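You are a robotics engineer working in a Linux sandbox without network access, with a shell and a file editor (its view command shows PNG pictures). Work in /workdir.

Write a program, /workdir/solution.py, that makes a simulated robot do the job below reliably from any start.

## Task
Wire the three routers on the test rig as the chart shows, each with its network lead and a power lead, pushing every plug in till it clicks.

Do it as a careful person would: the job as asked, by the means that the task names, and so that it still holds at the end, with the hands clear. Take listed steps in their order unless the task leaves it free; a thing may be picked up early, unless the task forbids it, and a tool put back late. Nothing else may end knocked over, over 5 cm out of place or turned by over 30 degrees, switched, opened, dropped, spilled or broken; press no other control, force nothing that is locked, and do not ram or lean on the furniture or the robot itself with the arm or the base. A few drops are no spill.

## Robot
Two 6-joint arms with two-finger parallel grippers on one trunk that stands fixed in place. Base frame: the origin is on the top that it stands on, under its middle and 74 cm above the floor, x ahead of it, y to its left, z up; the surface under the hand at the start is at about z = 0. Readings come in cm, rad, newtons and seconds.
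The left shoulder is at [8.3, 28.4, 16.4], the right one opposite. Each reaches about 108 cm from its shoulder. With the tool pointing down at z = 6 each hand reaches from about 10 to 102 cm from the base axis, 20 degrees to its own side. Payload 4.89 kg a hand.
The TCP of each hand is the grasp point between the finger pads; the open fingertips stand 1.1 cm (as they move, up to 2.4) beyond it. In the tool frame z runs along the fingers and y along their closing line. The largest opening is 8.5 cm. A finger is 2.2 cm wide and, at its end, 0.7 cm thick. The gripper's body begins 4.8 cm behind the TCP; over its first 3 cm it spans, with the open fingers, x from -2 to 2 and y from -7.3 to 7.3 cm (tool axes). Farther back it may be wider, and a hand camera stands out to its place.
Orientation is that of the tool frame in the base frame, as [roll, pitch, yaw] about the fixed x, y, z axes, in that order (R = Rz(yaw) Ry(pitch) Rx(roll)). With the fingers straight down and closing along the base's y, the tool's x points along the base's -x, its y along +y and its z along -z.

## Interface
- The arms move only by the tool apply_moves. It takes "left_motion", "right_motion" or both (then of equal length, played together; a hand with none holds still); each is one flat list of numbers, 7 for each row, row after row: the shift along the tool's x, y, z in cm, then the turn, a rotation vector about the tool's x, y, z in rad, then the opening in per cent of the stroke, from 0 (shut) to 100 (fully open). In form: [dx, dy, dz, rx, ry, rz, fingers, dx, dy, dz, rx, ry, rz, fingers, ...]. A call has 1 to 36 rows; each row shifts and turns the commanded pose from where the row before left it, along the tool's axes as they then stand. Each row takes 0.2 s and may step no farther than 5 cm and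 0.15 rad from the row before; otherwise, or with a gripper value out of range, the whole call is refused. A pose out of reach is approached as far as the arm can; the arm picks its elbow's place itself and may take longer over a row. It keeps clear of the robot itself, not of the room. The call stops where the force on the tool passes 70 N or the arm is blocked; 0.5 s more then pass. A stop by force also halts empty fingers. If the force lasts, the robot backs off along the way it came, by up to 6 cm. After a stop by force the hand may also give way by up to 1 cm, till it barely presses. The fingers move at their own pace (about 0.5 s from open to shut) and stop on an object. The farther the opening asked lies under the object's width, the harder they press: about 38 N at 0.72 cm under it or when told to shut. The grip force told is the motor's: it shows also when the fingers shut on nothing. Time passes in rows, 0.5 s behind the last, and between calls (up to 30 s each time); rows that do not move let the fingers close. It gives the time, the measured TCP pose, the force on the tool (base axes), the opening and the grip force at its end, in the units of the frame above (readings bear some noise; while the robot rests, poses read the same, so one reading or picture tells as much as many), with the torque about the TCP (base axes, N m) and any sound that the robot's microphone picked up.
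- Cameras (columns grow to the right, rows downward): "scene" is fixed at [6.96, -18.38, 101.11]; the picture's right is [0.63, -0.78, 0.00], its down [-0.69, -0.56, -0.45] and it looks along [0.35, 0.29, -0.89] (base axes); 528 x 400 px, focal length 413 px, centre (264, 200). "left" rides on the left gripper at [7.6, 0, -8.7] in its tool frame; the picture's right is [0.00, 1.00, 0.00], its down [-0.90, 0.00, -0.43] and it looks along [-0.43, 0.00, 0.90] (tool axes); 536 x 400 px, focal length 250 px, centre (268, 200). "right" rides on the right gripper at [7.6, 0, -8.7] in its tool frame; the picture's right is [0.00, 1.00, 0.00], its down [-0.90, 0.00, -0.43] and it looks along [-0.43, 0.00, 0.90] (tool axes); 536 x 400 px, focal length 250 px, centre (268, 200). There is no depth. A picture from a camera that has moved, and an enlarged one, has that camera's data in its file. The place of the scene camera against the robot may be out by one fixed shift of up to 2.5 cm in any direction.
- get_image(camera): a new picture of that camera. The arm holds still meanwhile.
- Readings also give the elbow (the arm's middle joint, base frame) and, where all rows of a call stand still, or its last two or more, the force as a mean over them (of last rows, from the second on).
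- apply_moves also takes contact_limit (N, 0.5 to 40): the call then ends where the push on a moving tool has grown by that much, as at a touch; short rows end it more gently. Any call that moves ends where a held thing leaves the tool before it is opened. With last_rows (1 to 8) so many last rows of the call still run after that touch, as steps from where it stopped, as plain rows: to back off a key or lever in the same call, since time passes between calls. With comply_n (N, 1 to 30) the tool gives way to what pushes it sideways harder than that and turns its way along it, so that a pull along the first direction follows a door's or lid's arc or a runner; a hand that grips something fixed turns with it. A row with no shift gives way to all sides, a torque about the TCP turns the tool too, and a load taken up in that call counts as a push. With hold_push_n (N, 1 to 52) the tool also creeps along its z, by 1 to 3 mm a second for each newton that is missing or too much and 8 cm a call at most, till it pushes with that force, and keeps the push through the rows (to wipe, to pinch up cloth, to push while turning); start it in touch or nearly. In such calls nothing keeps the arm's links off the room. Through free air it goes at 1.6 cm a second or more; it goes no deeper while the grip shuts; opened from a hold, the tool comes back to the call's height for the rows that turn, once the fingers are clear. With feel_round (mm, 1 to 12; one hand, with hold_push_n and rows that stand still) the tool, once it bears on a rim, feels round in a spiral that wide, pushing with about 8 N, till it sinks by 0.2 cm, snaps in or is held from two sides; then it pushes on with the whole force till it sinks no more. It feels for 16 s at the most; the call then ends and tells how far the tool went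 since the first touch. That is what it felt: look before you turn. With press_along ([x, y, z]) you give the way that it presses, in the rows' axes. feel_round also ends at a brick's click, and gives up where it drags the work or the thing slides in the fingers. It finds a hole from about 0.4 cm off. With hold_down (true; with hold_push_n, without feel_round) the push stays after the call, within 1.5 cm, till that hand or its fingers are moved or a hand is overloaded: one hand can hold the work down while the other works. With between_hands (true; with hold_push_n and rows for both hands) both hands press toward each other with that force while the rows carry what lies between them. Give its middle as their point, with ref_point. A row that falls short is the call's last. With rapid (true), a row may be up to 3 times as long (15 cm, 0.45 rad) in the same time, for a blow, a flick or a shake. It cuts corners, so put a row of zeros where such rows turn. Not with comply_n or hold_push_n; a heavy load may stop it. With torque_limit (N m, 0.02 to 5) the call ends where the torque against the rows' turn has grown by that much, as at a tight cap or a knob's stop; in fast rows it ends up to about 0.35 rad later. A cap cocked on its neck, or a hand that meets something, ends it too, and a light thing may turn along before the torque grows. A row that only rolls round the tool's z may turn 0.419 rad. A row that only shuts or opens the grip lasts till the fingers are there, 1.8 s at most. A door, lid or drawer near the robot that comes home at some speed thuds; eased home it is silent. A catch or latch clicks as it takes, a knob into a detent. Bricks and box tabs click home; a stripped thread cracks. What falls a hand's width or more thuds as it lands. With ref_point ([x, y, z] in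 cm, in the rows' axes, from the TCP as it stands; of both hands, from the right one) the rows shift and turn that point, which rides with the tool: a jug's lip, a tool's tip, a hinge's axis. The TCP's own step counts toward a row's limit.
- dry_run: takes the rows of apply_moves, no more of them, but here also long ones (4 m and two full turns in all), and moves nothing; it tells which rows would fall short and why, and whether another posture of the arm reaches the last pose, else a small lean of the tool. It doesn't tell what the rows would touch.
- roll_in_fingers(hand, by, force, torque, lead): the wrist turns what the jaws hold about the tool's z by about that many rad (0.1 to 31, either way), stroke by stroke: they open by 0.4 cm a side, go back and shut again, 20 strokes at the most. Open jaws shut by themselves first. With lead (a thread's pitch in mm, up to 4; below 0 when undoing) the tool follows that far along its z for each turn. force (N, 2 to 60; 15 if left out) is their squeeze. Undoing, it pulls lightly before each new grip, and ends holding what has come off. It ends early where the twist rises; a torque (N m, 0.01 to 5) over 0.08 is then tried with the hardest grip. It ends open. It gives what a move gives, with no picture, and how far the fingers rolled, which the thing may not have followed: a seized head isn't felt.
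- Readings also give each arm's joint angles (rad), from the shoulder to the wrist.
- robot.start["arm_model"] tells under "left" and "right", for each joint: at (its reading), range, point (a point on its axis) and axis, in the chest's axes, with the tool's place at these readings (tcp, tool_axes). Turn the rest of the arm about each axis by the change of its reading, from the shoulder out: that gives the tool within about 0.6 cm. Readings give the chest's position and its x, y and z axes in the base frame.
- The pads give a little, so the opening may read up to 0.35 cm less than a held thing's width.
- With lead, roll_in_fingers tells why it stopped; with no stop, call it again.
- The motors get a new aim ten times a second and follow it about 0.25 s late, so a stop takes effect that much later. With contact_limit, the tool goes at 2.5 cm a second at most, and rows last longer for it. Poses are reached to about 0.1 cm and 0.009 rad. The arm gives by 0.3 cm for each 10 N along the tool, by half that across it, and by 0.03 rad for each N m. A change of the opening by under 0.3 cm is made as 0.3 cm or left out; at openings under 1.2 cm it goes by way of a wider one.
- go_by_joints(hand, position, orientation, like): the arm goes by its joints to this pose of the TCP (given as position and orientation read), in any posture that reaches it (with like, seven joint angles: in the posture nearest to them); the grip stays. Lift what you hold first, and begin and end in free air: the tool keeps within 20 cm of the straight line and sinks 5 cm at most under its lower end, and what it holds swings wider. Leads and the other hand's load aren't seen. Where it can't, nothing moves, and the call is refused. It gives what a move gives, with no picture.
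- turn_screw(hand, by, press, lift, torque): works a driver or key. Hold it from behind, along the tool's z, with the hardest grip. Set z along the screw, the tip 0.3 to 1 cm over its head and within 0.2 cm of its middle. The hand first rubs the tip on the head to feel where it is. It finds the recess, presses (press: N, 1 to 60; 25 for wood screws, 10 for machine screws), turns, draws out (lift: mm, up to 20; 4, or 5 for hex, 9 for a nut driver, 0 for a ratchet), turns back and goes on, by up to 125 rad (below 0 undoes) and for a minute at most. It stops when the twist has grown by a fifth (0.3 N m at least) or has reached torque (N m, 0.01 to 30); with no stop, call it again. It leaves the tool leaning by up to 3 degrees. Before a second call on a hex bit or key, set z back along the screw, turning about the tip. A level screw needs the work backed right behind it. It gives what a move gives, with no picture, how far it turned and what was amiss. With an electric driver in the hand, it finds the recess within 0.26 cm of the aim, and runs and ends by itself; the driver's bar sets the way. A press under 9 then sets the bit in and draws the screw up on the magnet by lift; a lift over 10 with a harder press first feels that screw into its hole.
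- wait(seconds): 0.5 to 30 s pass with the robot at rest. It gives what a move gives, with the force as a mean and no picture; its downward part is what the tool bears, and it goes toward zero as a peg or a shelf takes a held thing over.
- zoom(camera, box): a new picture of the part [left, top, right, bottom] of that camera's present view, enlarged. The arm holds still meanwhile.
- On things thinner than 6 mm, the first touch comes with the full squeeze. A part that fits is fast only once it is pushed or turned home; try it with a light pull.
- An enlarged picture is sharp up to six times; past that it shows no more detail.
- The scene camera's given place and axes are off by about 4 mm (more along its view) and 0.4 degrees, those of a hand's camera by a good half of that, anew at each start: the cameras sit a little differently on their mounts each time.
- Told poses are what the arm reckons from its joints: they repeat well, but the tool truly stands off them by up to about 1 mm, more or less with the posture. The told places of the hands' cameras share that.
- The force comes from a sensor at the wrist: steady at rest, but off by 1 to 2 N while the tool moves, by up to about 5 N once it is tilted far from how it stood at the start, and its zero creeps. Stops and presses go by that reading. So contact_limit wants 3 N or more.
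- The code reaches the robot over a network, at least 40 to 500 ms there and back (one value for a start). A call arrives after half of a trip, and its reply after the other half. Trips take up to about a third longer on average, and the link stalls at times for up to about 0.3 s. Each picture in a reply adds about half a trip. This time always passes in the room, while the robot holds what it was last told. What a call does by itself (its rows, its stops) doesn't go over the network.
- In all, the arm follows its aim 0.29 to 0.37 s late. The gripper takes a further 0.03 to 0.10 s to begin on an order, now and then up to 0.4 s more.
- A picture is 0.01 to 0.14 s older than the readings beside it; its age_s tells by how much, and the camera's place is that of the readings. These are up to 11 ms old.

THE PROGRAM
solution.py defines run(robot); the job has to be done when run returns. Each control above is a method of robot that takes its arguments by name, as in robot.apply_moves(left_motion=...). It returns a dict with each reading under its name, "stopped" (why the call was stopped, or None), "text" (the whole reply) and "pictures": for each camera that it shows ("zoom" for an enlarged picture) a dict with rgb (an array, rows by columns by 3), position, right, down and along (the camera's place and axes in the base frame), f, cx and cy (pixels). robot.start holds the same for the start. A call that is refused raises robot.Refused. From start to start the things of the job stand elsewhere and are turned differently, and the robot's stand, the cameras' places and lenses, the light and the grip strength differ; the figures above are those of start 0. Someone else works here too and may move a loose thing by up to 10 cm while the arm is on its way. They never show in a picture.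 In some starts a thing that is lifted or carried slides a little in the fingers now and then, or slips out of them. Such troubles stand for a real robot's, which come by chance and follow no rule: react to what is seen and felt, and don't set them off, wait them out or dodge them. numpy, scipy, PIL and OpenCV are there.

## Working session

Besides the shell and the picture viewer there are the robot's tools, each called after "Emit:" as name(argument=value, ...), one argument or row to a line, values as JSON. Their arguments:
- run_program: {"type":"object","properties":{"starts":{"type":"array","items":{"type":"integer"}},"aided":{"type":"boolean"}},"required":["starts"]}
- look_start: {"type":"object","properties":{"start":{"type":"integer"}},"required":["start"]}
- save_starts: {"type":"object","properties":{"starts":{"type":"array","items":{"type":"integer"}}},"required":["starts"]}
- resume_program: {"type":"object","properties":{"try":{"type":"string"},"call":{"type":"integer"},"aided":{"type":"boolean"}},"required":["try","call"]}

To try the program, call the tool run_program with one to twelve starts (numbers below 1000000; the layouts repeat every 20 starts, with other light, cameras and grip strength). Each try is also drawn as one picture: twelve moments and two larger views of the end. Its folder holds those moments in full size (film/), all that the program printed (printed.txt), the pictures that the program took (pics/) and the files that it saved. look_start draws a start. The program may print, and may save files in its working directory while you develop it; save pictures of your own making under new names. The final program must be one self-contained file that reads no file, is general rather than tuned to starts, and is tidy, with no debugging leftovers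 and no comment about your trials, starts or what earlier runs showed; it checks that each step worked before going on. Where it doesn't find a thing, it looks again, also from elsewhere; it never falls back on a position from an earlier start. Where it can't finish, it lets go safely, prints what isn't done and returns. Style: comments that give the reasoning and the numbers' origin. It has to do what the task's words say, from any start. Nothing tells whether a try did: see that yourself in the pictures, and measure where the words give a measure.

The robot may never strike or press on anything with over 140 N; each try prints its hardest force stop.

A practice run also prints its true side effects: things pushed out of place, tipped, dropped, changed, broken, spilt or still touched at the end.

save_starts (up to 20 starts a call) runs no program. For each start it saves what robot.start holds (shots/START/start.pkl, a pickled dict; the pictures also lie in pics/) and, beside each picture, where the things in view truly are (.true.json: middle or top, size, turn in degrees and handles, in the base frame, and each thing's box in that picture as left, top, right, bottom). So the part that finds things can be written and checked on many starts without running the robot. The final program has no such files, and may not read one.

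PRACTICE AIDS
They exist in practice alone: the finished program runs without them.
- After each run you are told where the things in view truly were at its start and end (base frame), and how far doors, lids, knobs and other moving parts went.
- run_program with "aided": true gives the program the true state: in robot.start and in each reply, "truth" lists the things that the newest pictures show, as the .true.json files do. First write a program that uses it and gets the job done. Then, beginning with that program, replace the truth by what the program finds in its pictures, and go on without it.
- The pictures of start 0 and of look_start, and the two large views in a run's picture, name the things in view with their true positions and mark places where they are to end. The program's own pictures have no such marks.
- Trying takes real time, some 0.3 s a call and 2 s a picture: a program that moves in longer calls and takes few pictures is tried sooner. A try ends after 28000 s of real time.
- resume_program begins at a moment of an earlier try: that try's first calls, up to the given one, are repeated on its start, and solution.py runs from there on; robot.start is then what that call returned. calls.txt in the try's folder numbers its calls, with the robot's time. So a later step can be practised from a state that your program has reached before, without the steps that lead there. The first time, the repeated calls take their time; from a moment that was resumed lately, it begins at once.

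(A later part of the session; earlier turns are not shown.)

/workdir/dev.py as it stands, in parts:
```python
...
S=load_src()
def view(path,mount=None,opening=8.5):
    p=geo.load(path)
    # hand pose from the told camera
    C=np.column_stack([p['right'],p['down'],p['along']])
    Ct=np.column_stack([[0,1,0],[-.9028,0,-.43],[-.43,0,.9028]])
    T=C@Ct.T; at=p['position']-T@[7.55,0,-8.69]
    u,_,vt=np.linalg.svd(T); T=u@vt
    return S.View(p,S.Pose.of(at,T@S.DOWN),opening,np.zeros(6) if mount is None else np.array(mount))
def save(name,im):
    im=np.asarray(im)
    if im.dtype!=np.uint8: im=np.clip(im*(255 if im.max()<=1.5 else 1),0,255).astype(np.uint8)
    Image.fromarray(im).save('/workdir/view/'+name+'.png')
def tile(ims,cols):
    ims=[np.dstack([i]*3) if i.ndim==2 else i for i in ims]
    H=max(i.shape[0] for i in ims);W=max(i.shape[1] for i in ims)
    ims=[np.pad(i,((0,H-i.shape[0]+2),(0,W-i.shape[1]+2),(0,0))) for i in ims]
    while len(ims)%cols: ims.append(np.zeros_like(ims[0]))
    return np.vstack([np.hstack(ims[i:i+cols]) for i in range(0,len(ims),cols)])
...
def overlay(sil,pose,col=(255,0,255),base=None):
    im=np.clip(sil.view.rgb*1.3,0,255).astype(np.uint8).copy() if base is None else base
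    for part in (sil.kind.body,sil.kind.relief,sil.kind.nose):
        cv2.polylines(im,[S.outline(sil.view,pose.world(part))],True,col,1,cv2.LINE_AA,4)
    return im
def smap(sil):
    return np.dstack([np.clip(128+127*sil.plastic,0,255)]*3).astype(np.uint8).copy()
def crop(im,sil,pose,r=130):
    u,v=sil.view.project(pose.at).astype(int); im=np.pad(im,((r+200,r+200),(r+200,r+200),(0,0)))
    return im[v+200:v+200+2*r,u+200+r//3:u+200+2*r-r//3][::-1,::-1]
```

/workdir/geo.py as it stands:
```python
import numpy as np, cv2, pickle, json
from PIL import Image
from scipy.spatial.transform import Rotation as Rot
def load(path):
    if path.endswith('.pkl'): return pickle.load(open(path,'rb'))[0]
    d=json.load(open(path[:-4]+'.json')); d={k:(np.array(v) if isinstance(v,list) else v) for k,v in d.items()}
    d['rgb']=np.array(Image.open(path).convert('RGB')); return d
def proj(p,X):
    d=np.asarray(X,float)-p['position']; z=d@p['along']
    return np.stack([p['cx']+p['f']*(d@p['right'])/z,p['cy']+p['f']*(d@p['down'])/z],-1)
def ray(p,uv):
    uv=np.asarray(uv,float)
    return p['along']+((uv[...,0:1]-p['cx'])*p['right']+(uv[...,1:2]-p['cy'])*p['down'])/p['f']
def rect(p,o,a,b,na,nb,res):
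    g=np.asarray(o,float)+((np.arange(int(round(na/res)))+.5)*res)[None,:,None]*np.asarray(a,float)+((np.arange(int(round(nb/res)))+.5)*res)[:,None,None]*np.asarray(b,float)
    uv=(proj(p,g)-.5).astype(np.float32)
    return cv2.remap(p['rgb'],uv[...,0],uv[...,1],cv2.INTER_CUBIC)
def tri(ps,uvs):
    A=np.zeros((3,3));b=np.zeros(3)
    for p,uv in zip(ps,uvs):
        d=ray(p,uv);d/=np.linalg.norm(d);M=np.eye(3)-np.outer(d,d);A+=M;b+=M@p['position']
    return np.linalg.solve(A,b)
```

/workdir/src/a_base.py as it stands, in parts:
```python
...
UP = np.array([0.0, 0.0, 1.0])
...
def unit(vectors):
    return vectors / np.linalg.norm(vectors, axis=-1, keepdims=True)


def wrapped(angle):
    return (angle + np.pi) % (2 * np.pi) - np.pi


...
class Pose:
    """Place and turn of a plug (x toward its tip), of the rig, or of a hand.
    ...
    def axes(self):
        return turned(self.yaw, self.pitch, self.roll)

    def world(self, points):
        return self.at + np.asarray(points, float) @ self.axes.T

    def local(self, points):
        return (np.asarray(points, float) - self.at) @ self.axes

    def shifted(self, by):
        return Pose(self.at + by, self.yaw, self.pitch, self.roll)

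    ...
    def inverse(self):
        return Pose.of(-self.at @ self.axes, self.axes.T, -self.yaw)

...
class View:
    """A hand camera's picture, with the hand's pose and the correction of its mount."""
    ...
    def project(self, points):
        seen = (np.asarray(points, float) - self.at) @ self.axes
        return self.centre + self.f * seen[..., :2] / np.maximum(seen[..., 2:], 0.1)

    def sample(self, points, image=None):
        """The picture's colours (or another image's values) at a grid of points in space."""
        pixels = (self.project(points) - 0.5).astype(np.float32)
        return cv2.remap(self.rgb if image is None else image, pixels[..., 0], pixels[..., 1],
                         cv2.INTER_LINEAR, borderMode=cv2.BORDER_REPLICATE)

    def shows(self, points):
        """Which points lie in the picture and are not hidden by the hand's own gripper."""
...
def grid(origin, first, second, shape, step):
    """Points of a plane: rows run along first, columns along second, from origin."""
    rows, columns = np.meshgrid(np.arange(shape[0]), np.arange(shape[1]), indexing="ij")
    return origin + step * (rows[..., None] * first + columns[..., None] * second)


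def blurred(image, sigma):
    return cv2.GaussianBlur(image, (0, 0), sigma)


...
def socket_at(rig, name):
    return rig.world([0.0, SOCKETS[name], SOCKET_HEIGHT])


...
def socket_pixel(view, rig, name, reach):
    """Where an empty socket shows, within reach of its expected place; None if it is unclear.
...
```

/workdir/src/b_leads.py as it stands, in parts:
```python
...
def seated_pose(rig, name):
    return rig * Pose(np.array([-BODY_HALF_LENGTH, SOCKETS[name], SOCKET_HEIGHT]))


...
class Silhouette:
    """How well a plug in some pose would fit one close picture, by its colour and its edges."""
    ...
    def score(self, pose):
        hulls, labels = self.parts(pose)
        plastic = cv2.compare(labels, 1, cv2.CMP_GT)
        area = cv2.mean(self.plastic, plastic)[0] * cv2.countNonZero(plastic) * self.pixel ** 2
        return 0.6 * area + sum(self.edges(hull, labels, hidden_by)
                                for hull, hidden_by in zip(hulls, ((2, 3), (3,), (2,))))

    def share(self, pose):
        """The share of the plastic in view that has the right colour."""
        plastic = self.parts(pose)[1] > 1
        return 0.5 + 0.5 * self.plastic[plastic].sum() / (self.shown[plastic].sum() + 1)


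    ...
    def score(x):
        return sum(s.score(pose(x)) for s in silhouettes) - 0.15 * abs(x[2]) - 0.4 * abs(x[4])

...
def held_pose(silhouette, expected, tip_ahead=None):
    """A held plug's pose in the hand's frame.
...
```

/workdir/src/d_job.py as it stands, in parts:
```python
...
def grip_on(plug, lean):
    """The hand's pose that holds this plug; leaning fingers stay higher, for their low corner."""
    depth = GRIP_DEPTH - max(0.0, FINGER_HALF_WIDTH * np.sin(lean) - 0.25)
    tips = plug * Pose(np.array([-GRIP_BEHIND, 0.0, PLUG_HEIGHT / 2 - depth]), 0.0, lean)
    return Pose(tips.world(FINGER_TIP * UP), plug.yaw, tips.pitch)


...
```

```bash
cd /workdir; cat dev.py t4.py t5.py; head -c 1500 runs/024_start8/calls.txt; ls runs/024_start8/pics | head; ls runs/024_start8/pics | wc -l; nproc
```

```text
import sys, glob, json, numpy as np, cv2, pickle
from PIL import Image
import geo
def load_src(parts=None):
    g={}
    src=''.join(open(f).read() for f in sorted(glob.glob('/workdir/src/[a-y]_*.py')))
    import types
    m=types.ModuleType('sol'); sys.modules['sol']=m
    exec(compile(src,'solution','exec'),m.__dict__)
    return m
S=load_src()
def view(path,mount=None,opening=8.5):
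    p=geo.load(path)
    # hand pose from the told camera
    C=np.column_stack([p['right'],p['down'],p['along']])
    Ct=np.column_stack([[0,1,0],[-.9028,0,-.43],[-.43,0,.9028]])
    T=C@Ct.T; at=p['position']-T@[7.55,0,-8.69]
    u,_,vt=np.linalg.svd(T); T=u@vt
    return S.View(p,S.Pose.of(at,T@S.DOWN),opening,np.zeros(6) if mount is None else np.array(mount))
def save(name,im):
    im=np.asarray(im)
    if im.dtype!=np.uint8: im=np.clip(im*(255 if im.max()<=1.5 else 1),0,255).astype(np.uint8)
    Image.fromarray(im).save('/workdir/view/'+name+'.png')
def tile(ims,cols):
    ims=[np.dstack([i]*3) if i.ndim==2 else i for i in ims]
    H=max(i.shape[0] for i in ims);W=max(i.shape[1] for i in ims)
    ims=[np.pad(i,((0,H-i.shape[0]+2),(0,W-i.shape[1]+2),(0,0))) for i in ims]
    while len(ims)%cols: ims.append(np.zeros_like(ims[0]))
    return np.vstack([np.hstack(ims[i:i+cols]) for i in range(0,len(ims),cols)])
np.set_printoptions(precision=2,suppress=True,linewidth=170)
def overlay(sil,pose,col=(255,0,255),base=None):
    im=np.clip(sil.view.rgb*1.3,0,255).astype(np.uint8).copy() if base is None else base
    for part in (sil.kind.body,sil.kind.relief,sil.kind.nose):
        cv2.polylines(im,[S.outline(sil.view,pose.world(part))],True,col,1,cv2.LINE_AA,4)
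    return im
def smap(sil):
    return np.dstack([np.clip(128+127*sil.plastic,0,255)]*3).astype(np.uint8).copy()
def crop(im,sil,pose,r=130):
    u,v=sil.view.project(pose.at).astype(int); im=np.pad(im,((r+200,r+200),(r+200,r+200),(0,0)))
    return im[v+200:v+200+2*r,u+200+r//3:u+200+2*r-r//3][::-1,::-1]
from dev import *
import re,time
P='runs/017_start18/pics/'; rig=S.Pose(np.array([44.38,6.3,0]),0)
M={'left':[-0.04,0.18,0.40,-.00399,.00114,-.00076],'right':[.07,-.01,.52,-.00379,.00334,.00123]}
Z=sorted(glob.glob(P+'*_zoom.png')); k=0; ims=[]; hs=[]
num=lambda t:[float(x) for x in re.findall(r'-?\d+\.\d+',t)]
for l in open(P+'../printed.txt'):
    if l.startswith('close'):
        w=l.split(); side=w[3]; n=num(l); g=S.Pose(np.array(n[1:4]),n[4])
        col=[c for c,_,a,b in S.CHART if ' '.join(w[1:3]) in(a,b)][0]
        t=time.time()
        sils=[S.Silhouette(view(f,M[side],S.kind_of(col).width+1.1),rig,col,g) for f in (Z[k+1],Z[k])]; k+=2
        p,sc=S.lying_pose(sils,g); q,sc2=S.lying_pose(sils,S.Pose(g.at,g.yaw+np.pi))
        print(w[1:4],p.at,round(p.yaw,2),round(p.pitch,2),round(sc,1),round(sc2,1),[round(float(s.share(p)),2) for s in sils],round(time.time()-t,1))
        if col=='black': ims+=[crop(overlay(s,p),s,p,110) for s in sils]
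    if l.startswith('held'):
        n=num(l); e=S.Pose(np.array(n[:3]),0,n[3]); v=view(Z[k],M[side],S.kind_of(col).width); k+=2
        t=time.time(); s=S.Silhouette(v,rig,col,v.hand_pose*e,0.8); h=S.held_pose(s,e)
        print('     held',h.at-e.at,round(h.pitch-e.pitch,2),round(s.score(v.hand_pose*h),2),round(s.score(v.hand_pose*e),2),round(time.time()-t,1))
        hs.append(crop(overlay(s,v.hand_pose*h),s,v.hand_pose*h,150)[:,20:-20])
save('a',tile(ims,8)); save('b',tile(hs,7))
# mosaic of each survey of a run: python t5.py RUN out first last cols
from dev import *
import re
run,out=sys.argv[1],sys.argv[2]; a,b=int(sys.argv[3]),int(sys.argv[4]); cols=int(sys.argv[5]) if len(sys.argv)>5 else 3
P=f'runs/{run}/'
L=open(P+'printed.txt').read().splitlines()
num=lambda t:[float(x) for x in re.findall(r'-?\d+\.\d+',t)]
M={}
for l in L:
    if re.match(r'(left|right) \d+ \[',l):
        n=num(l); M[l.split()[0]]=np.array(n[4:10])*[1,1,1,.001,.001,.001]; rig=S.Pose(np.array(n[:3]),np.radians(n[3]))
fs=sorted([f for f in glob.glob(P+'pics/*.png') if 'zoom' not in f and 'scene' not in f],key=lambda f:int(f.split('/')[-1].split('_')[0]))
vs=[(f,view(f,M[f.split('_')[-1][:-4]])) for f in fs]
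vs=[(f,v) for f,v in vs if v.hand_pose.pitch<-0.15 or True]
sv=[(f,v) for f,v in vs if v.hand_pose.pitch<-0.2 and v.hand_pose.at[2]>20]
pairs=[sv[i:i+2] for i in range(0,len(sv)-1,2)]
names=[l.split('{')[0] for l in L if l.startswith('survey')]+['end']*5
def mosaic(pair,step=0.14):
    pts=S.grid(rig.world([2,46,1.9]),-rig.axes[:,0],-rig.axes[:,1],(int(34/step),int(88/step)),step)
    w=[v.shows(pts)*(40/np.linalg.norm(pts-v.at,axis=-1))**40+1e-30 for _,v in pair]
    im=sum(wi[...,None]*v.sample(pts)*150/np.median(v.sample(pts).max(-1)) for wi,(_,v) in zip(w,pair))/sum(w)[...,None]
    return np.clip(im*1.15,0,255).astype(np.uint8)
if __name__=='__main__':
    ims=[]
    for k in range(a,min(b,len(pairs))):
        im=mosaic(pairs[k]); cv2.putText(im,f'{k} {names[k]} '+pairs[k][0][0].split('/')[-1],(4,232),0,.45,(255,255,255),1); ims.append(im)
    save(out,tile(ims,cols)); print(len(pairs))
1 1.1 s apply_moves
2 2.3 s apply_moves
3 5.6 s apply_moves
4 7.9 s apply_moves
5 11.3 s apply_moves
6 11.4 s get_image
7 15.6 s apply_moves
8 18.8 s apply_moves
9 18.9 s get_image
10 21.6 s apply_moves
11 21.7 s get_image
12 24.3 s apply_moves
13 24.4 s get_image
14 27.0 s apply_moves
15 27.1 s get_image
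16 29.7 s apply_moves
17 29.8 s get_image
18 32.0 s apply_moves
19 32.3 s get_image
20 33.9 s apply_moves
21 34.0 s get_image
22 38.9 s apply_moves
23 42.5 s apply_moves
24 42.6 s get_image
25 45.2 s apply_moves
26 45.4 s get_image
27 47.9 s apply_moves
28 48.0 s get_image
29 50.6 s apply_moves
30 50.8 s get_image
31 53.0 s apply_moves
32 53.1 s get_image
33 54.7 s apply_moves
34 54.8 s get_image
35 59.1 s apply_moves
36 59.3 s get_image
37 61.6 s apply_moves
38 61.8 s get_image
39 66.0 s apply_moves
40 66.1 s dry_run
41 70.5 s apply_moves
42 70.6 s zoom
43 72.6 s apply_moves
44 72.7 s zoom
45 76.4 s apply_moves
46 78.2 s apply_moves
47 79.5 s apply_moves
48 81.0 s apply_moves
49 81.2 s dry_run
50 90.2 s apply_moves
51 92.1 s apply_moves
52 93.6 s apply_moves
53 97.7 s apply_moves
54 102.0 s apply_moves
55 102.1 s get_image
56 104.5 s apply_moves
57 104.6 s get_image
58 109.8 s apply_moves
59 109.9 s dry_run
60 114.1 s apply_moves
61 114.2 s zoom
62 116.0 s apply_moves
63 116.1 s zoom
64 120.0 s apply_moves
65 121.7 s apply_moves
66 123.0 s apply_moves
67 124.5 s apply_moves
68 139.1 s apply_moves
69 139.2 s zoom
70 141.7 s apply_moves
71 141.8 s zoom
72 143.2 s apply_moves
000_left.json
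000_left.png
000_right.json
000_right.png
000_scene.json
000_scene.png
008_left.json
008_left.png
012_right.json
012_right.png
262
2
```

View /workdir/runs/024_start8/film.png

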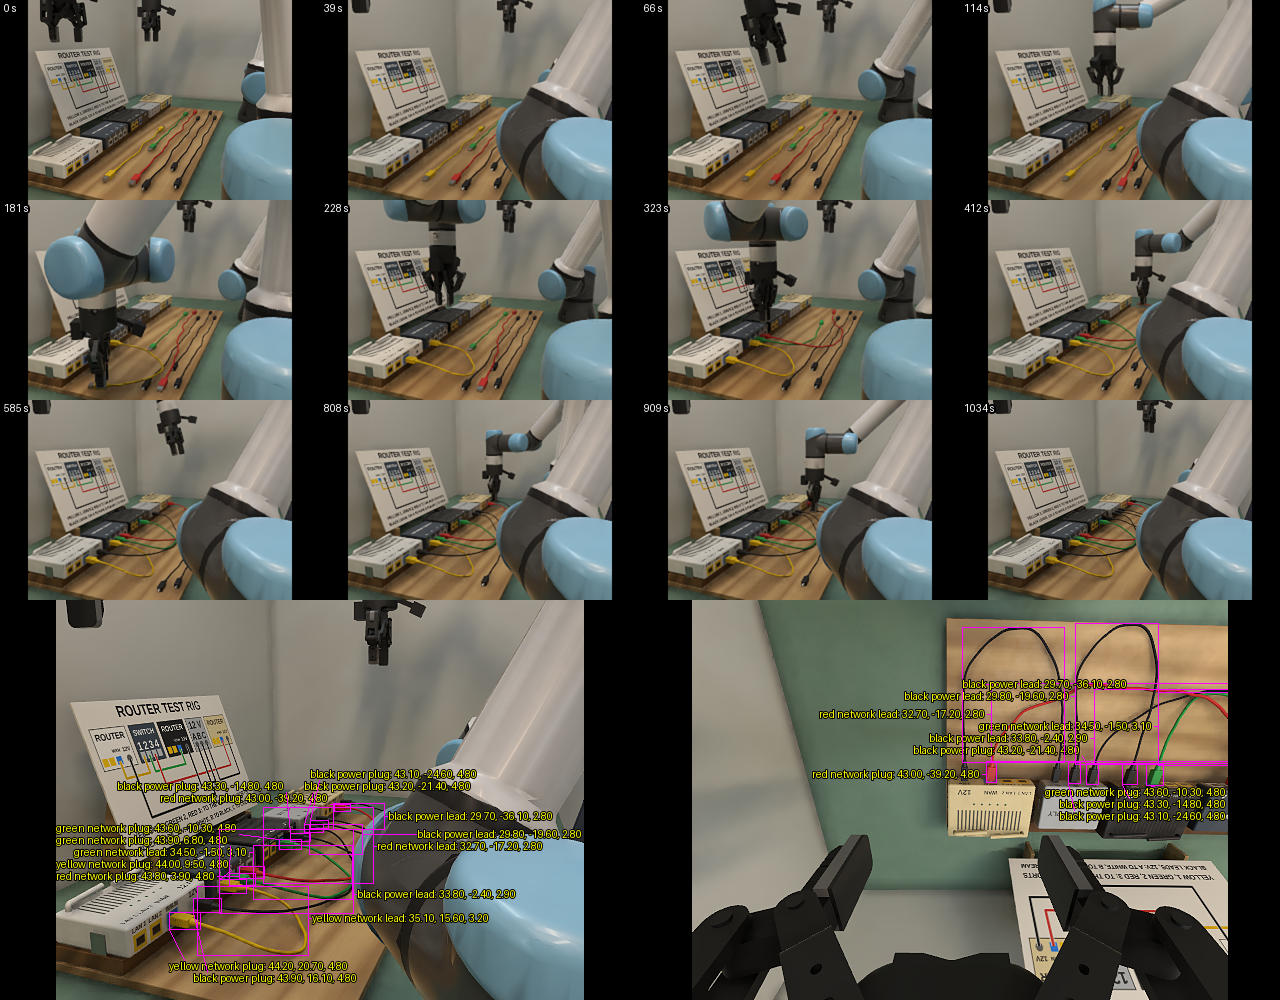

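```bash
cd /workdir; ls shots; ls shots/3 shots/3/pics; cat > t6.py <<'EOF'
from dev import *
import geo
ims=[]
for s in sorted(int(x.split('/')[-1]) for x in glob.glob('shots/*') if x.split('/')[-1].isdigit()):
    if s>=20: continue
    f=glob.glob(f'shots/{s}/pics/*scene.png')[0]
    t=json.load(open(f.replace('.png','.true.json')))
    if s==0: print(json.dumps(t)[:1500])
EOF
python t6.py
```

```text
0
1
10
11
12
13
14
15
16
17
18
19
2
3
4
5
6
7
8
9
shots/3:
pics
start.pkl

shots/3/pics:
000_left.json
000_left.png
000_left.true.json
000_right.json
000_right.png
000_right.true.json
000_scene.json
000_scene.png
000_scene.true.json
{"time_s": 0.0, "things": [{"name": "yellow network lead", "centre": [38.4, 18.8, 1.7], "corners": [[38.4, 33.8, 2.0], [38.4, 3.7, 2.0], [38.4, 3.7, 2.0], [38.4, 33.8, 2.0]], "top_z": 2.0, "box": [192, 177, 274, 242]}, {"name": "yellow network plug", "centre": [38.4, 36.0, 2.0], "size": [1.5, 1.2, 4.9], "yaw": 0.0, "tilt": 90, "foot_top_z": [1.4, 2.6], "box": [178, 167, 192, 179]}, {"name": "yellow network plug", "centre": [38.4, 1.5, 2.0], "size": [1.5, 1.2, 4.9], "yaw": -180.0, "tilt": 90, "foot_top_z": [1.4, 2.6], "box": [274, 241, 290, 255]}, {"name": "green network lead", "centre": [35.2, -1.3, 1.7], "corners": [[35.2, 15.3, 2.0], [35.2, -17.8, 2.0], [35.2, -17.8, 2.0], [35.2, 15.3, 2.0]], "top_z": 2.0, "box": [234, 225, 336, 306]}, {"name": "green network plug", "centre": [35.2, 17.5, 2.0], "size": [1.5, 1.2, 4.9], "yaw": 0.0, "tilt": 90, "foot_top_z": [1.4, 2.6], "box": [219, 213, 235, 226]}, {"name": "green network plug", "centre": [35.2, -20.0, 2.0], "size": [1.5, 1.2, 4.9], "yaw": -180.0, "tilt": 90, "foot_top_z": [1.4, 2.6], "box": [335, 304, 353, 320]}, {"name": "red network lead", "centre": [32.0, 5.7, 1.7], "corners": [[32.0, 33.3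, 2.0], [32.0, -21.8, 2.0], [32.0, -21.8, 2.0], [32.0, 33.3, 2.0]], "top_z": 2.0, "box": [177, 194, 341, 327]}, {"name": "red network plug", "centre": [32.0, 35.5, 2.0], "size": [1.5, 1.2, 4.9], "yaw": 0.0, "tilt": 90, "foot_top_z": [1.4, 2.6], "box": [163, 183, 178, 196]}, {"name": "red network plug", "centre": [32.0, -24.0, 2.0], "siz
```

```bash
cd /workdir; cat > t6.py <<'EOF'
from dev import *
import geo
ims=[]
for s in range(20):
    f=glob.glob(f'shots/{s}/pics/*scene.png')[0]
    t=json.load(open(f.replace('.png','.true.json')))['things']
    y=[x for x in t if x['name']=='yellow network lead'][0]
    # rig from the yellow lead's place
    c=np.array(y['centre']); k=np.array(y['corners']); d=k[0]-k[1]; yaw=np.arctan2(d[1],d[0])-np.pi/2
    if abs(yaw)>2: yaw=S.wrapped(yaw+np.pi)
    rig=S.Pose(np.array([c[0],c[1],0]),yaw); rig=S.Pose(rig.world([6.6,-13,0]),yaw)
    p=geo.load(f); v=S.View(p,S.Pose(np.zeros(3)),8.5,np.zeros(6))
    up=S.unit(np.array([0.45,0,1.]))
    pts=S.grid(rig.world(np.array([9,30,8])+36*up),-(rig.axes@up),-rig.axes[:,1],(150,250),0.24)
    im=np.clip(v.sample(pts),0,255).astype(np.uint8); cv2.putText(im,str(s),(2,14),0,.5,(255,0,0),1); ims.append(im)
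save('a',tile(ims,5))
EOF
python t6.py
```

```text
(no output)
```

View /workdir/view/a.png

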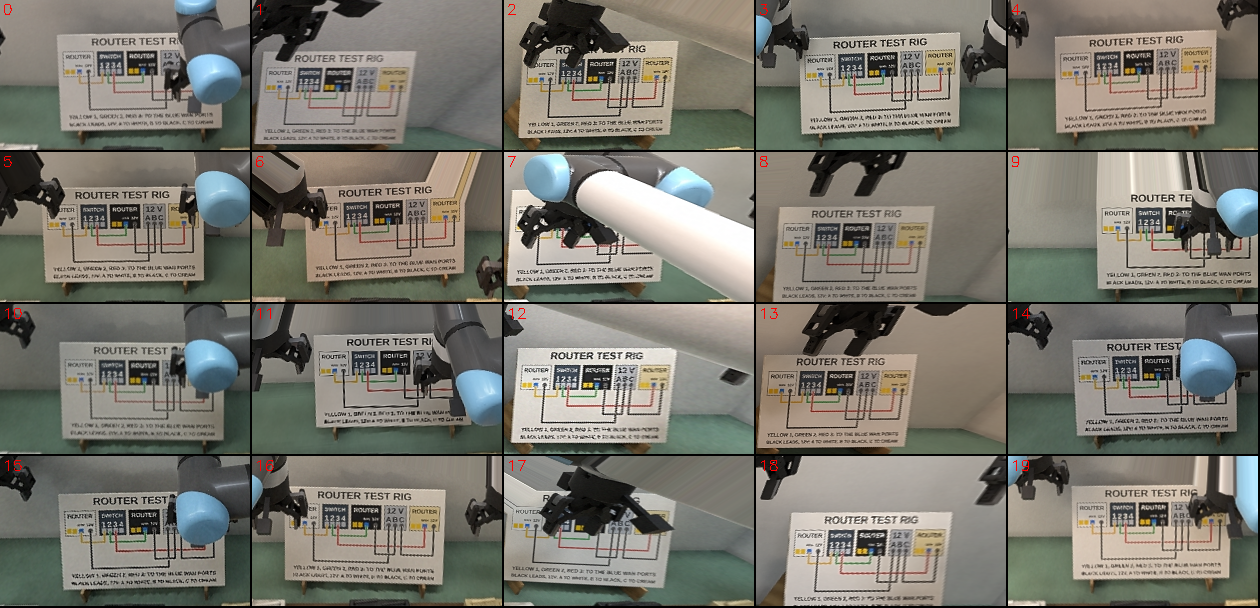

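```bash
cd /workdir; cat > replay.py <<'EOF'
# yields the close looks, held looks, socket looks of a run
from dev import *
import re
num=lambda t:[float(x) for x in re.findall(r'-?\d+\.\d+',t)]
def events(run):
    P=f'runs/{run}/'
    Z=sorted(glob.glob(P+'pics/*_zoom.png'),key=lambda f:int(f.split('/')[-1].split('_')[0])); k=0; M={}; out=[]
    for l in open(P+'printed.txt'):
        w=l.split()
        if re.match(r'(left|right) \d+ \[',l):
            n=num(l); M[w[0]]=np.array(n[4:10])*[1,1,1,.001,.001,.001]; rig=S.Pose(np.array(n[:3]),np.radians(n[3]))
        elif l.startswith('close'):
            side=w[3]; n=num(l); name=' '.join(w[1:3]); lean=n[0]
            col=[c for c,_,a,b in S.CHART if name in(a,b)][0]
            guess=S.Pose(np.array(n[1:4]),n[4]); closer=S.Pose(np.array(n[5:8]),n[8],n[9])
            out.append(dict(t='close',run=run,name=name,col=col,side=side,lean=lean,guess=guess,closer=closer,files=(Z[k+1],Z[k]),mount=M[side],rig=rig)); k+=2
        elif l.startswith('down'):
            off=np.array(num(l)[:3]); g=S.grip_on(closer,lean).shifted(off); h=g.inverse()*closer; exp=S.Pose(h.at*[1,0,1],0.,h.pitch)
        elif l.startswith('   raw held'):
            out.append(dict(t='held',run=run,name=name,col=col,side=side,lean=lean,exp=exp,raw=np.array(num(l)),file=Z[k],mount=M[side],rig=rig,res=None)); k+=1; last=out[-1]
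        elif l.startswith('socket') or l.startswith('SOCKET'):
            nm=' '.join(w[1:3]) if l.startswith('socket') else ' '.join(w[3:5])
            out.append(dict(t='socket',run=run,name=nm,ok=l.startswith('socket'),file=Z[k],mount=M[side],rig=rig,col=col)); k+=1
            if l.startswith('socket'): rig=rig.shifted(np.array(num(l)[:3]))
        elif l.startswith('entry'): last['entry']=num(l)[:4]
        elif l.startswith('PLUGGED'): last['res']=num(l)
        elif l.startswith('inspect'):
            nm=' '.join(w[1:3]); sd='left' if S.seated_pose(rig,nm).at[1]>0 else 'right'
            out.append(dict(t='inspect',run=run,name=nm,col=[c for c,_,a,b in S.CHART if nm in(a,b)][0],file=Z[k],mount=M[sd],rig=rig)); k+=1
    assert k==len(Z),(k,len(Z))
    return out
EOF
cat > t7.py <<'EOF'
from replay import *
S.log=lambda *a:None
ims=[]
for run in sys.argv[1:]:
    for e in events(run):
        if e['t']=='held' and e['col']=='black':
            v=view(e['file'],e['mount'],1.2); near=v.hand_pose*e['exp']
            s=S.Silhouette(v,e['rig'],'black',near,0.8); h=S.held_pose(s,e['exp'])
            print(run,e['name'],e['lean'],e['raw'],e['exp'].local(h.at),round(h.pitch-e['exp'].pitch,2),round(s.score(v.hand_pose*h)-s.score(near),2),e.get('entry'),e['res'])
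            if abs(e['raw'][2])>0.25 or len(ims)<4:
                ims+=[crop(overlay(s,near,(0,255,0),overlay(s,v.hand_pose*h)),s,near,150),crop(smap(s),s,near,150)]
save('a',tile(ims[:18],6))
EOF
python t7.py 024_start6 024_start8 024_start0 024_start1 024_start7 024_start13
```

```text
024_start6 white 12V 0.0 [-0.01  0.   -0.05  0.02] [-0.02  0.04 -0.01] -0.05 -0.01 [0.54, -1.3, 0.3, -0.5] [0.98, -1.2, -0.5, -0.2]
024_start6 supply A 0.0 [ 0.11  0.08 -0.15  0.02] [ 0.14  0.06 -0.13] 0.0 0.77 [0.54, -0.8, -1.0, -0.4] [0.97, -1.4, -0.2, -0.4]
024_start6 supply B 0.2 [ 0.32  0.08 -0.28  0.08] [ 0.31  0.08 -0.21] 0.0 0.85 [0.57, -8.2, 2.9, -5.2] [1.22, -0.5, 4.7, -8.7]
024_start6 cream 12V 0.0 [ 0.38  0.16 -0.49  0.11] [ 0.1   0.07 -0.06] 0.0 0.81 [0.65, -8.2, 2.5, -4.4] [1.43, 3.5, 1.4, -9.3]
024_start6 supply C 0.0 [-0.04  0.05 -0.01 -0.01] [0.01 0.06 0.02] -0.05 0.41 [0.38, 1.6, -0.6, -1.3] [1.0, -1.1, -0.6, -1.0]
024_start6 black 12V 0.0 [ 0.27  0.16 -0.57  0.15] [-0.06  0.09 -0.  ] 0.0 0.77 [0.39, -1.9, -0.1, -1.1] None
024_start6 black 12V 0.0 [-0.07  0.09 -0.01  0.02] [-0.03  0.09 -0.05] 0.0 0.71 [0.57, -1.1, -0.3, -1.3] [0.97, -0.9, -0.6, -0.9]
024_start8 white 12V 0.0 [0.13 0.06 0.   0.01] [ 0.14  0.04 -0.05] 0.0 0.74 [0.56, -0.8, -0.2, 0.5] [1.01, -1.3, 0.3, 0.3]
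024_start8 supply A 0.0 [ 0.13  0.11 -0.19  0.06] [ 0.15  0.09 -0.22] 0.0 0.98 [0.41, 1.3, 1.8, 0.8] [1.02, -0.4, 3.9, 0.3]
024_start8 supply B 0.2 [ 0.56  0.07 -0.42  0.13] [ 0.54  0.07 -0.36] 0.08 1.81 [0.55, -10.4, 0.3, 3.8] None
024_start8 supply B 0.2 [0.11 0.11 0.   0.03] [ 0.56  0.07 -0.38] 0.09 1.67 [0.61, -1.3, 0.8, 0.5] [1.02, -0.9, 0.6, 0.4]
024_start8 cream 12V 0.2 [ 0.46  0.07 -0.41  0.11] [ 0.5   0.07 -0.43] 0.06 0.86 None None
024_start8 cream 12V 0.0 [ 0.16  0.08 -0.16  0.04] [ 0.25  0.09 -0.28] 0.0 0.81 [0.62, -9.2, 1.9, -1.6] [1.18, 0.8, 3.2, -3.7]
024_start8 supply C 0.0 [ 0.1   0.08 -0.07  0.04] [ 0.31  0.07 -0.35] 0.07 1.01 None None
024_start8 supply C 0.0 [ 0.13  0.09 -0.16  0.  ] [ 0.27  0.08 -0.32] 0.0 1.04 [0.62, -0.3, 0.0, 0.8] [1.06, -0.4, -0.2, -0.1]
024_start8 black 12V 0.0 [ 0.15  0.04 -0.14  0.04] [ 0.07  0.04 -0.04] 0.0 0.25 [0.6, -9.5, 2.9, -0.6] [1.08, -0.4, 0.1, -3.3]
024_start0 white 12V 0.1 [ 0.1   0.05 -0.08  0.01] [ 0.03  0.06 -0.04] 0.0 0.28 [0.52, -1.9, 0.1, 0.1] [0.89, -1.6, -0.4, -0.2]
024_start0 supply A 0.0 [-0.06  0.    0.    0.04] [-0.03  0.02 -0.06] 0.0 0.19 [0.48, -1.0, 0.6, 1.2] [0.91, -0.8, 0.2, 0.7]
024_start0 supply B 0.0 [-0.02 -0.    0.01  0.03] [0.04 0.02 0.  ] 0.0 0.12 [0.51, 0.0, 0.0, 1.3] [1.0, -0.5, -1.0, 0.9]
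024_start0 cream 12V 0.0 [-0.03 -0.02 -0.01  0.02] [ 0.03  0.02 -0.01] 0.0 0.11 [0.34, 1.5, -0.2, 1.2] [0.99, 0.2, -0.2, 0.7]
024_start0 supply C 0.0 [ 0.05  0.03 -0.09  0.06] [0.   0.04 0.  ] 0.0 0.19 [0.52, -1.2, -0.8, -0.1] [0.96, -0.9, 0.2, -0.3]
024_start0 black 12V 0.0 [-0.01  0.    0.05  0.06] [0.   0.04 0.  ] 0.0 0.22 [0.37, -1.7, 0.3, 0.4] [0.91, 2.6, -1.5, -1.1]
024_start1 white 12V 0.1 [ 0.   -0.06 -0.02  0.06] [ 0.   -0.02 -0.02] 0.0 0.03 [0.53, 0.3, 0.1, -0.1] [0.96, -0.7, 0.7, -0.4]
024_start1 supply A 0.0 [-0.04  0.02  0.    0.04] [ 0.05  0.   -0.11] 0.0 -0.04 [0.53, -0.8, 0.6, 0.6] [1.02, -3.1, 0.2, 1.4]
024_start1 supply B 0.2 [ 0.  0.  0. -0.] [ 0.1  -0.   -0.06] 0.0 0.07 [0.49, -1.2, 0.1, 1.7] [0.93, -1.5, 0.7, 1.0]
024_start1 cream 12V 0.0 [ 0.02  0.02 -0.02  0.1 ] [ 0.08 -0.02 -0.04] 0.06 0.21 [0.53, -0.4, 0.7, 0.5] [0.93, -1.2, 0.9, -0.5]
024_start1 supply C 0.0 [ 0.1   0.   -0.05  0.04] [ 0.04 -0.02  0.05] 0.0 0.28 [0.56, -10.6, 0.2, -0.4] [1.11, -0.9, 1.1, -2.8]
024_start1 black 12V 0.0 [ 0.   -0.04  0.    0.02] [ 0.02 -0.03 -0.01] 0.0 0.07 [0.55, 0.6, 0.9, -0.8] [0.97, -0.4, 0.4, -0.5]
024_start7 white 12V 0.0 [ 0.01 -0.02  0.01  0.02] [ 0.03 -0.04 -0.01] 0.0 0.36 [0.43, 0.9, 0.1, 0.5] [1.02, -0.9, -0.1, -0.3]
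024_start7 supply A 0.0 [ 0.06 -0.04 -0.02  0.04] [ 0.06 -0.06 -0.02] 0.0 0.6 [0.52, -0.6, -0.4, -0.2] [1.04, -1.9, -0.7, -0.3]
024_start7 supply B 0.1 [ 0.1  -0.06 -0.08  0.11] [ 0.1  -0.06 -0.05] 0.08 0.87 [0.49, 0.5, -0.2, -0.4] [1.08, -0.9, -1.2, -2.9]
024_start7 cream 12V 0.0 [ 0.07 -0.04  0.01  0.02] [ 0.07 -0.06  0.01] 0.0 0.78 [0.52, -0.8, -0.3, 0.1] [0.9, -1.4, -0.6, -0.2]
024_start7 supply C 0.0 [ 0.08 -0.06  0.    0.03] [ 0.1  -0.08 -0.01] 0.0 0.9 [0.41, 0.9, -0.9, -0.5] [1.02, 0.1, -0.9, -2.4]
024_start7 black 12V 0.0 [ 0.01 -0.04 -0.1   0.01] [ 0.07 -0.06 -0.13] 0.0 0.41 [0.47, -1.0, -0.6, 0.0] [0.97, -1.6, 0.2, 2.3]
024_start13 white 12V 0.0 [0.1 0.  0.  0. ] [ 0.04 -0.02 -0.03] 0.0 0.09 [0.53, -1.2, 0.3, -0.3] [1.0, -0.9, -0.4, -0.7]
024_start13 supply A 0.2 [ 0.06 -0.03 -0.    0.01] [ 0.03 -0.02  0.02] 0.0 0.13 [0.5, -0.3, 0.0, -0.1] [1.0, -1.0, 0.4, 0.0]
024_start13 supply B 0.0 [-0.04 -0.02 -0.04  0.  ] [-0.04  0.01 -0.08] 0.0 0.45 [0.36, 1.4, -0.2, -0.2] [0.91, -2.7, -1.2, 1.1]
024_start13 cream 12V 0.0 [ 0.02 -0.01 -0.05  0.04] [0. 0. 0.] 0.0 0.0 [0.55, -0.3, -0.6, 0.2] [0.89, -1.1, -0.2, -0.7]
024_start13 supply C 0.0 [ 0.05 -0.02 -0.    0.01] [ 0.01  0.   -0.01] 0.0 -0.0 [0.55, -0.6, -0.1, 0.0] [0.98, -0.6, -0.4, -0.6]
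024_start13 black 12V 0.0 [ 0.14 -0.02  0.    0.05] [0.06 0.   0.02] 0.0 0.47 [0.61, -0.4, -0.1, 0.0] [1.09, -1.3, -0.2, 0.4]
```

View /workdir/view/a.png

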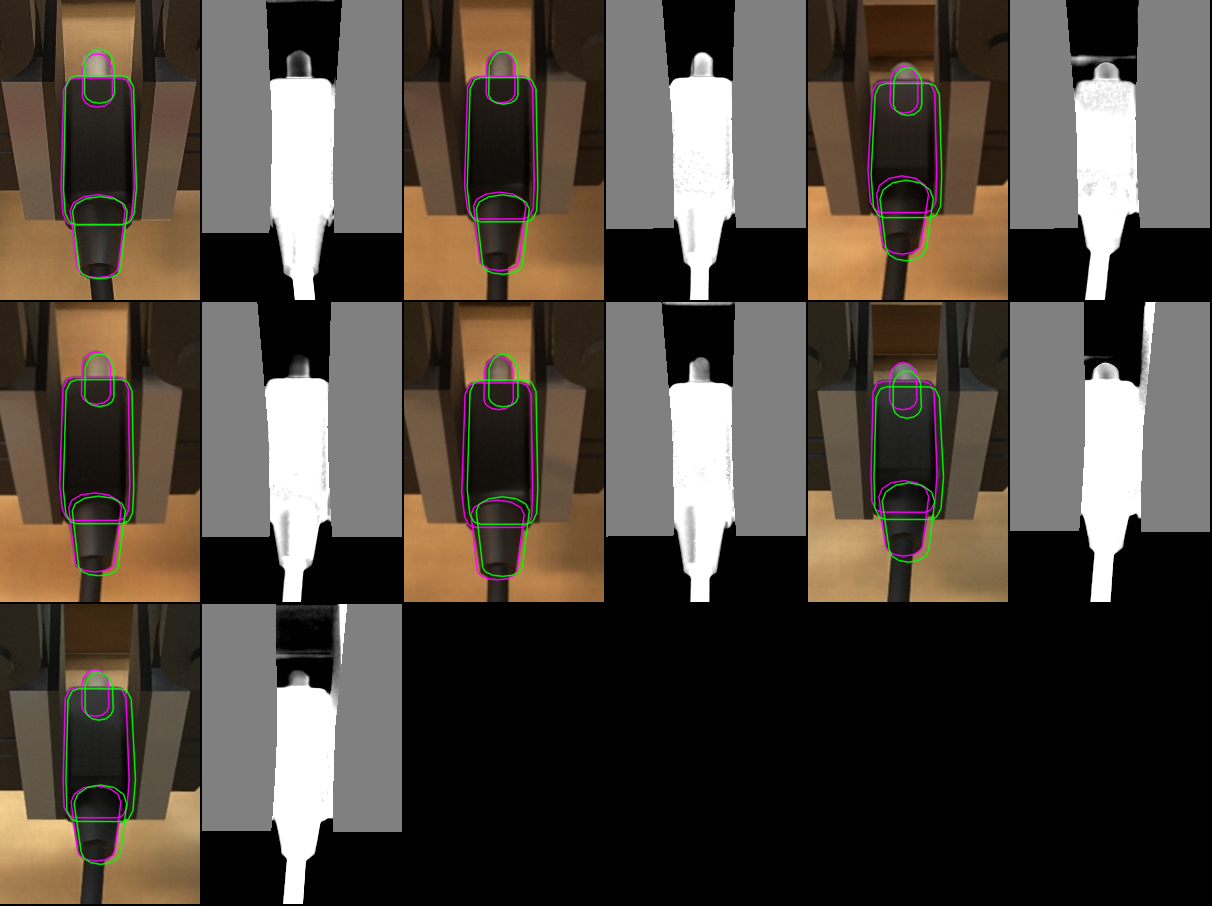

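```bash
cd /workdir; cat > t8.py <<'EOF'
from replay import *
ims=[]
for run in sys.argv[1:]:
    for e in events(run):
        if e['t']=='socket' and not e['ok']:
            v=view(e['file'],e['mount'],1.2)
            at=S.socket_at(e['rig'],e['name']); u=v.project(at)
            im=np.clip(v.rgb*1.6,0,255).astype(np.uint8).copy(); cv2.drawMarker(im,tuple(int(x) for x in u),(255,0,255),0,10)
            print(run,e['name'],e['file'],[S.socket_pixel(v,e['rig'],e['name'],r) for r in (.4,.8)],u,v.shows(at[None]))
            ims.append(im[::-1,::-1])
save('a',tile(ims[:6],2))
EOF
python t8.py 024_start6 024_start8 024_start0 024_start1 024_start7 024_start13
cat > t9.py <<'EOF'
from replay import *
ims=[]
for e in events('024_start6'):
    if e['t']=='close' and e['name'] in('supply C','black 12V') and len(ims)<12:
        sils=[S.Silhouette(view(f,e['mount'],2.3),e['rig'],'black',e['guess']) for f in e['files']]
        p=e['closer']
        if len(ims) in(0,4,8) and e['files'][0] : 
            print(e['name'],[s.share(p) for s in sils])
        if len(ims)==8 and e['lean']>0: continue
        for s in sils: ims+=[crop(overlay(s,p),s,p,150),crop(smap(s),s,p,150)]
save('b',tile(ims,4))
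EOF
python t9.py
```

```text
024_start8 cream 12V runs/024_start8/pics/438_zoom.png [array([266.93, 199.4 ]), array([266.87, 199.4 ])] [265.64 196.85] [ True]
024_start8 cream LAN2 runs/024_start8/pics/439_zoom.png [None, None] [262.38 195.86] [False]
024_start8 supply C runs/024_start8/pics/494_zoom.png [None, None] [266.58 197.28] [ True]
024_start8 cream LAN1 runs/024_start8/pics/495_zoom.png [None, None] [267.17 197.71] [False]
black 12V [np.float32(0.60424846), np.float32(0.7175412)]
supply C [np.float32(0.48255825), np.float32(0.51748717)]
supply C [np.float32(0.44841912), np.float32(0.5051523)]
supply C [np.float32(0.47751752), np.float32(0.500714)]
supply C [np.float32(0.44565323), np.float32(0.52142644)]
supply C [np.float32(0.6978244), np.float32(0.73475784)]
```

View /workdir/view/a.png

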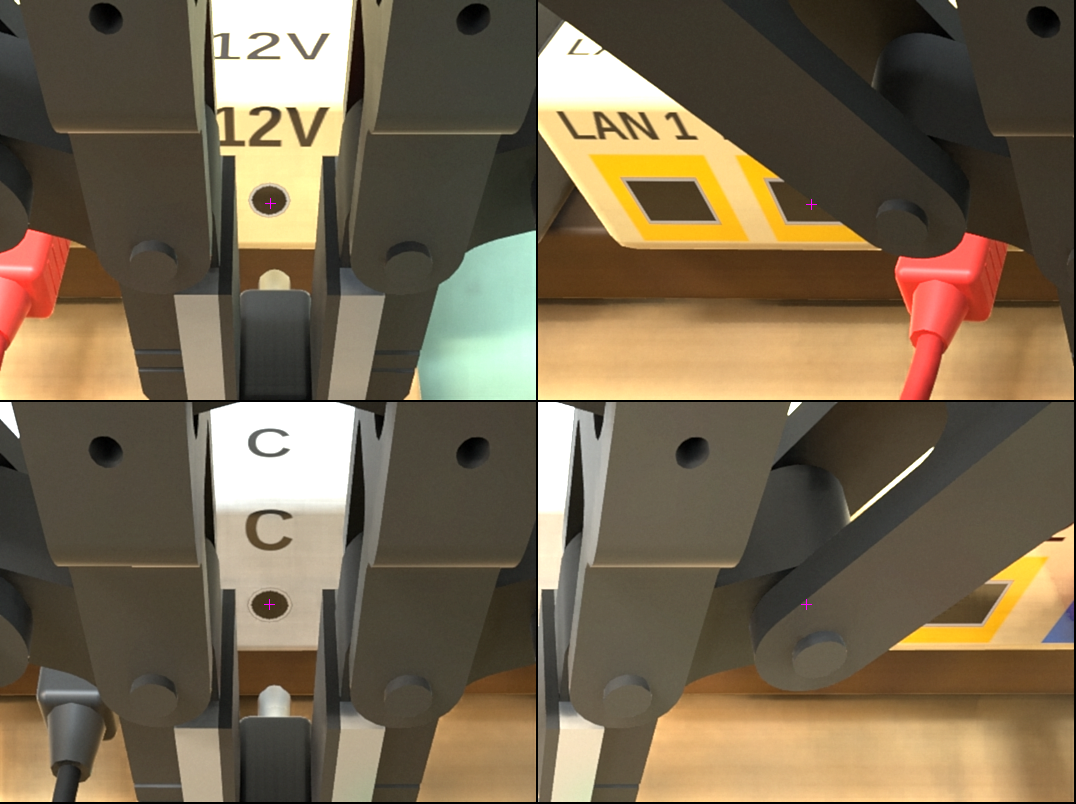

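View /workdir/view/b.png

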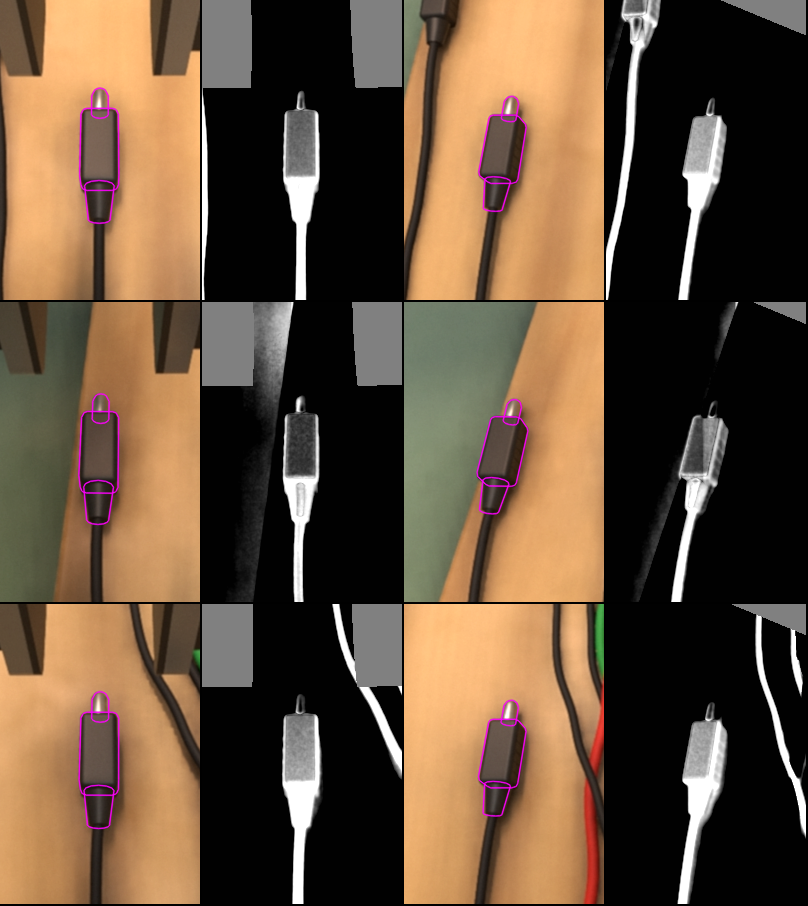

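```bash
cd /workdir; cat > t10.py <<'EOF'
from replay import *
from numpy.lib.stride_tricks import sliding_window_view
def dbg(view,rig,name,reach):
    step=0.04; UP=S.UP
    half = np.array([0.55, 0.55] if name in S.POWER_SOCKETS else [0.65, 0.85])
    window, span = np.round(half / step).astype(int), int(round(reach / step))
    across = rig.axes[:, 1]; middle = S.socket_at(rig, name)
    corner = middle - step * ((window[0] + span) * UP + (window[1] + span) * across)
    sh=view.shows(middle + np.outer([-0.7, 0, 0.7], half[1] * across))
    patch = np.sqrt(view.sample(S.grid(corner, UP, across, 2 * (window + span) + 1, step)))
    tiles = sliding_window_view(S.blurred(patch, 1.0) - S.blurred(patch, 5.0), 2 * window + 1, axis=(0, 1))
    match = np.einsum("ijckl,ijckl->ij", tiles, tiles[..., ::-1, ::-1])
    i,j=np.unravel_index(match.argmax(),match.shape)
    return sh,(i-span,j-span),round(float(match[i,j]/(tiles[i,j]**2).sum()),2)
for run in sys.argv[1:]:
    for e in events(run):
        if e['t']=='socket' and e['name'] in S.POWER_SOCKETS:
            v=view(e['file'],e['mount'],1.2)
            print(run,e['name'],e['ok'],dbg(v,e['rig'],e['name'],.4))
EOF
python t10.py 024_start6 024_start8 024_start0 024_start1 024_start7 024_start13 | sed 's/np.int64//g'; grep -n '"metal"' src/*.py
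```

```text
024_start6 white 12V True (array([ True,  True,  True]), ((-4), (-3)), 0.96)
024_start6 supply A True (array([ True,  True,  True]), ((2), (4)), 0.95)
024_start6 supply B True (array([ True,  True,  True]), ((0), (-1)), 0.8)
024_start6 cream 12V True (array([ True,  True,  True]), ((3), (-1)), 0.92)
024_start6 supply C True (array([ True,  True,  True]), ((0), (0)), 0.94)
024_start6 black 12V True (array([ True,  True,  True]), ((-2), (0)), 0.99)
024_start6 black 12V True (array([ True,  True,  True]), ((1), (0)), 0.85)
024_start8 white 12V True (array([ True,  True,  True]), ((-3), (0)), 0.96)
024_start8 supply A True (array([ True,  True,  True]), ((2), (0)), 0.84)
024_start8 supply B True (array([ True,  True,  True]), ((1), (0)), 0.85)
024_start8 supply B True (array([ True,  True,  True]), ((-1), (0)), 0.81)
024_start8 cream 12V False (array([ True,  True,  True]), ((1), (1)), 0.76)
024_start8 cream 12V True (array([ True,  True,  True]), ((1), (0)), 0.91)
024_start8 supply C False (array([ True,  True, False]), ((0), (0)), 0.85)
024_start8 supply C True (array([ True,  True,  True]), ((0), (0)), 0.83)
024_start8 black 12V True (array([ True,  True,  True]), ((-1), (0)), 0.93)
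024_start0 white 12V True (array([ True,  True,  True]), ((0), (1)), 0.83)
024_start0 supply A True (array([ True,  True,  True]), ((-1), (-1)), 0.93)
024_start0 supply B True (array([ True,  True,  True]), ((0), (1)), 0.92)
024_start0 cream 12V True (array([ True,  True,  True]), ((0), (1)), 0.93)
024_start0 supply C True (array([ True,  True,  True]), ((0), (1)), 0.88)
024_start0 black 12V True (array([ True,  True,  True]), ((0), (-1)), 0.82)
024_start1 white 12V True (array([ True,  True,  True]), ((1), (-2)), 0.87)
024_start1 supply A True (array([ True,  True,  True]), ((-2), (3)), 0.81)
024_start1 supply B True (array([ True,  True,  True]), ((0), (0)), 0.89)
024_start1 cream 12V True (array([ True,  True,  True]), ((0), (0)), 0.94)
024_start1 supply C True (array([ True,  True,  True]), ((0), (0)), 0.99)
024_start1 black 12V True (array([ True,  True,  True]), ((0), (-2)), 0.92)
024_start7 white 12V True (array([ True,  True,  True]), ((2), (2)), 0.9)
024_start7 supply A True (array([ True,  True,  True]), ((-1), (-2)), 0.97)
024_start7 supply B True (array([ True,  True,  True]), ((0), (1)), 0.94)
024_start7 cream 12V True (array([ True,  True,  True]), ((-1), (-1)), 0.96)
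024_start7 supply C True (array([ True,  True,  True]), ((0), (1)), 0.82)
024_start7 black 12V True (array([ True,  True,  True]), ((-1), (1)), 0.82)
024_start13 white 12V True (array([ True,  True,  True]), ((0), (-1)), 0.99)
024_start13 supply A True (array([ True,  True,  True]), ((-1), (1)), 0.77)
024_start13 supply B True (array([ True,  True,  True]), ((1), (0)), 0.96)
024_start13 cream 12V True (array([ True,  True,  True]), ((0), (0)), 0.86)
024_start13 supply C True (array([ True,  True,  True]), ((0), (1)), 0.86)
024_start13 black 12V True (array([ True,  True,  True]), ((0), (1)), 0.89)
src/b_leads.py:64:    margins = {"metal": (0.55 - saturation(rgb) / saturation(wood)) / 0.3,
src/b_leads.py:81:        maps["black"] *= np.maximum(maps["metal"], np.clip(2 * margins["black"] - 1, 0, 1))
```

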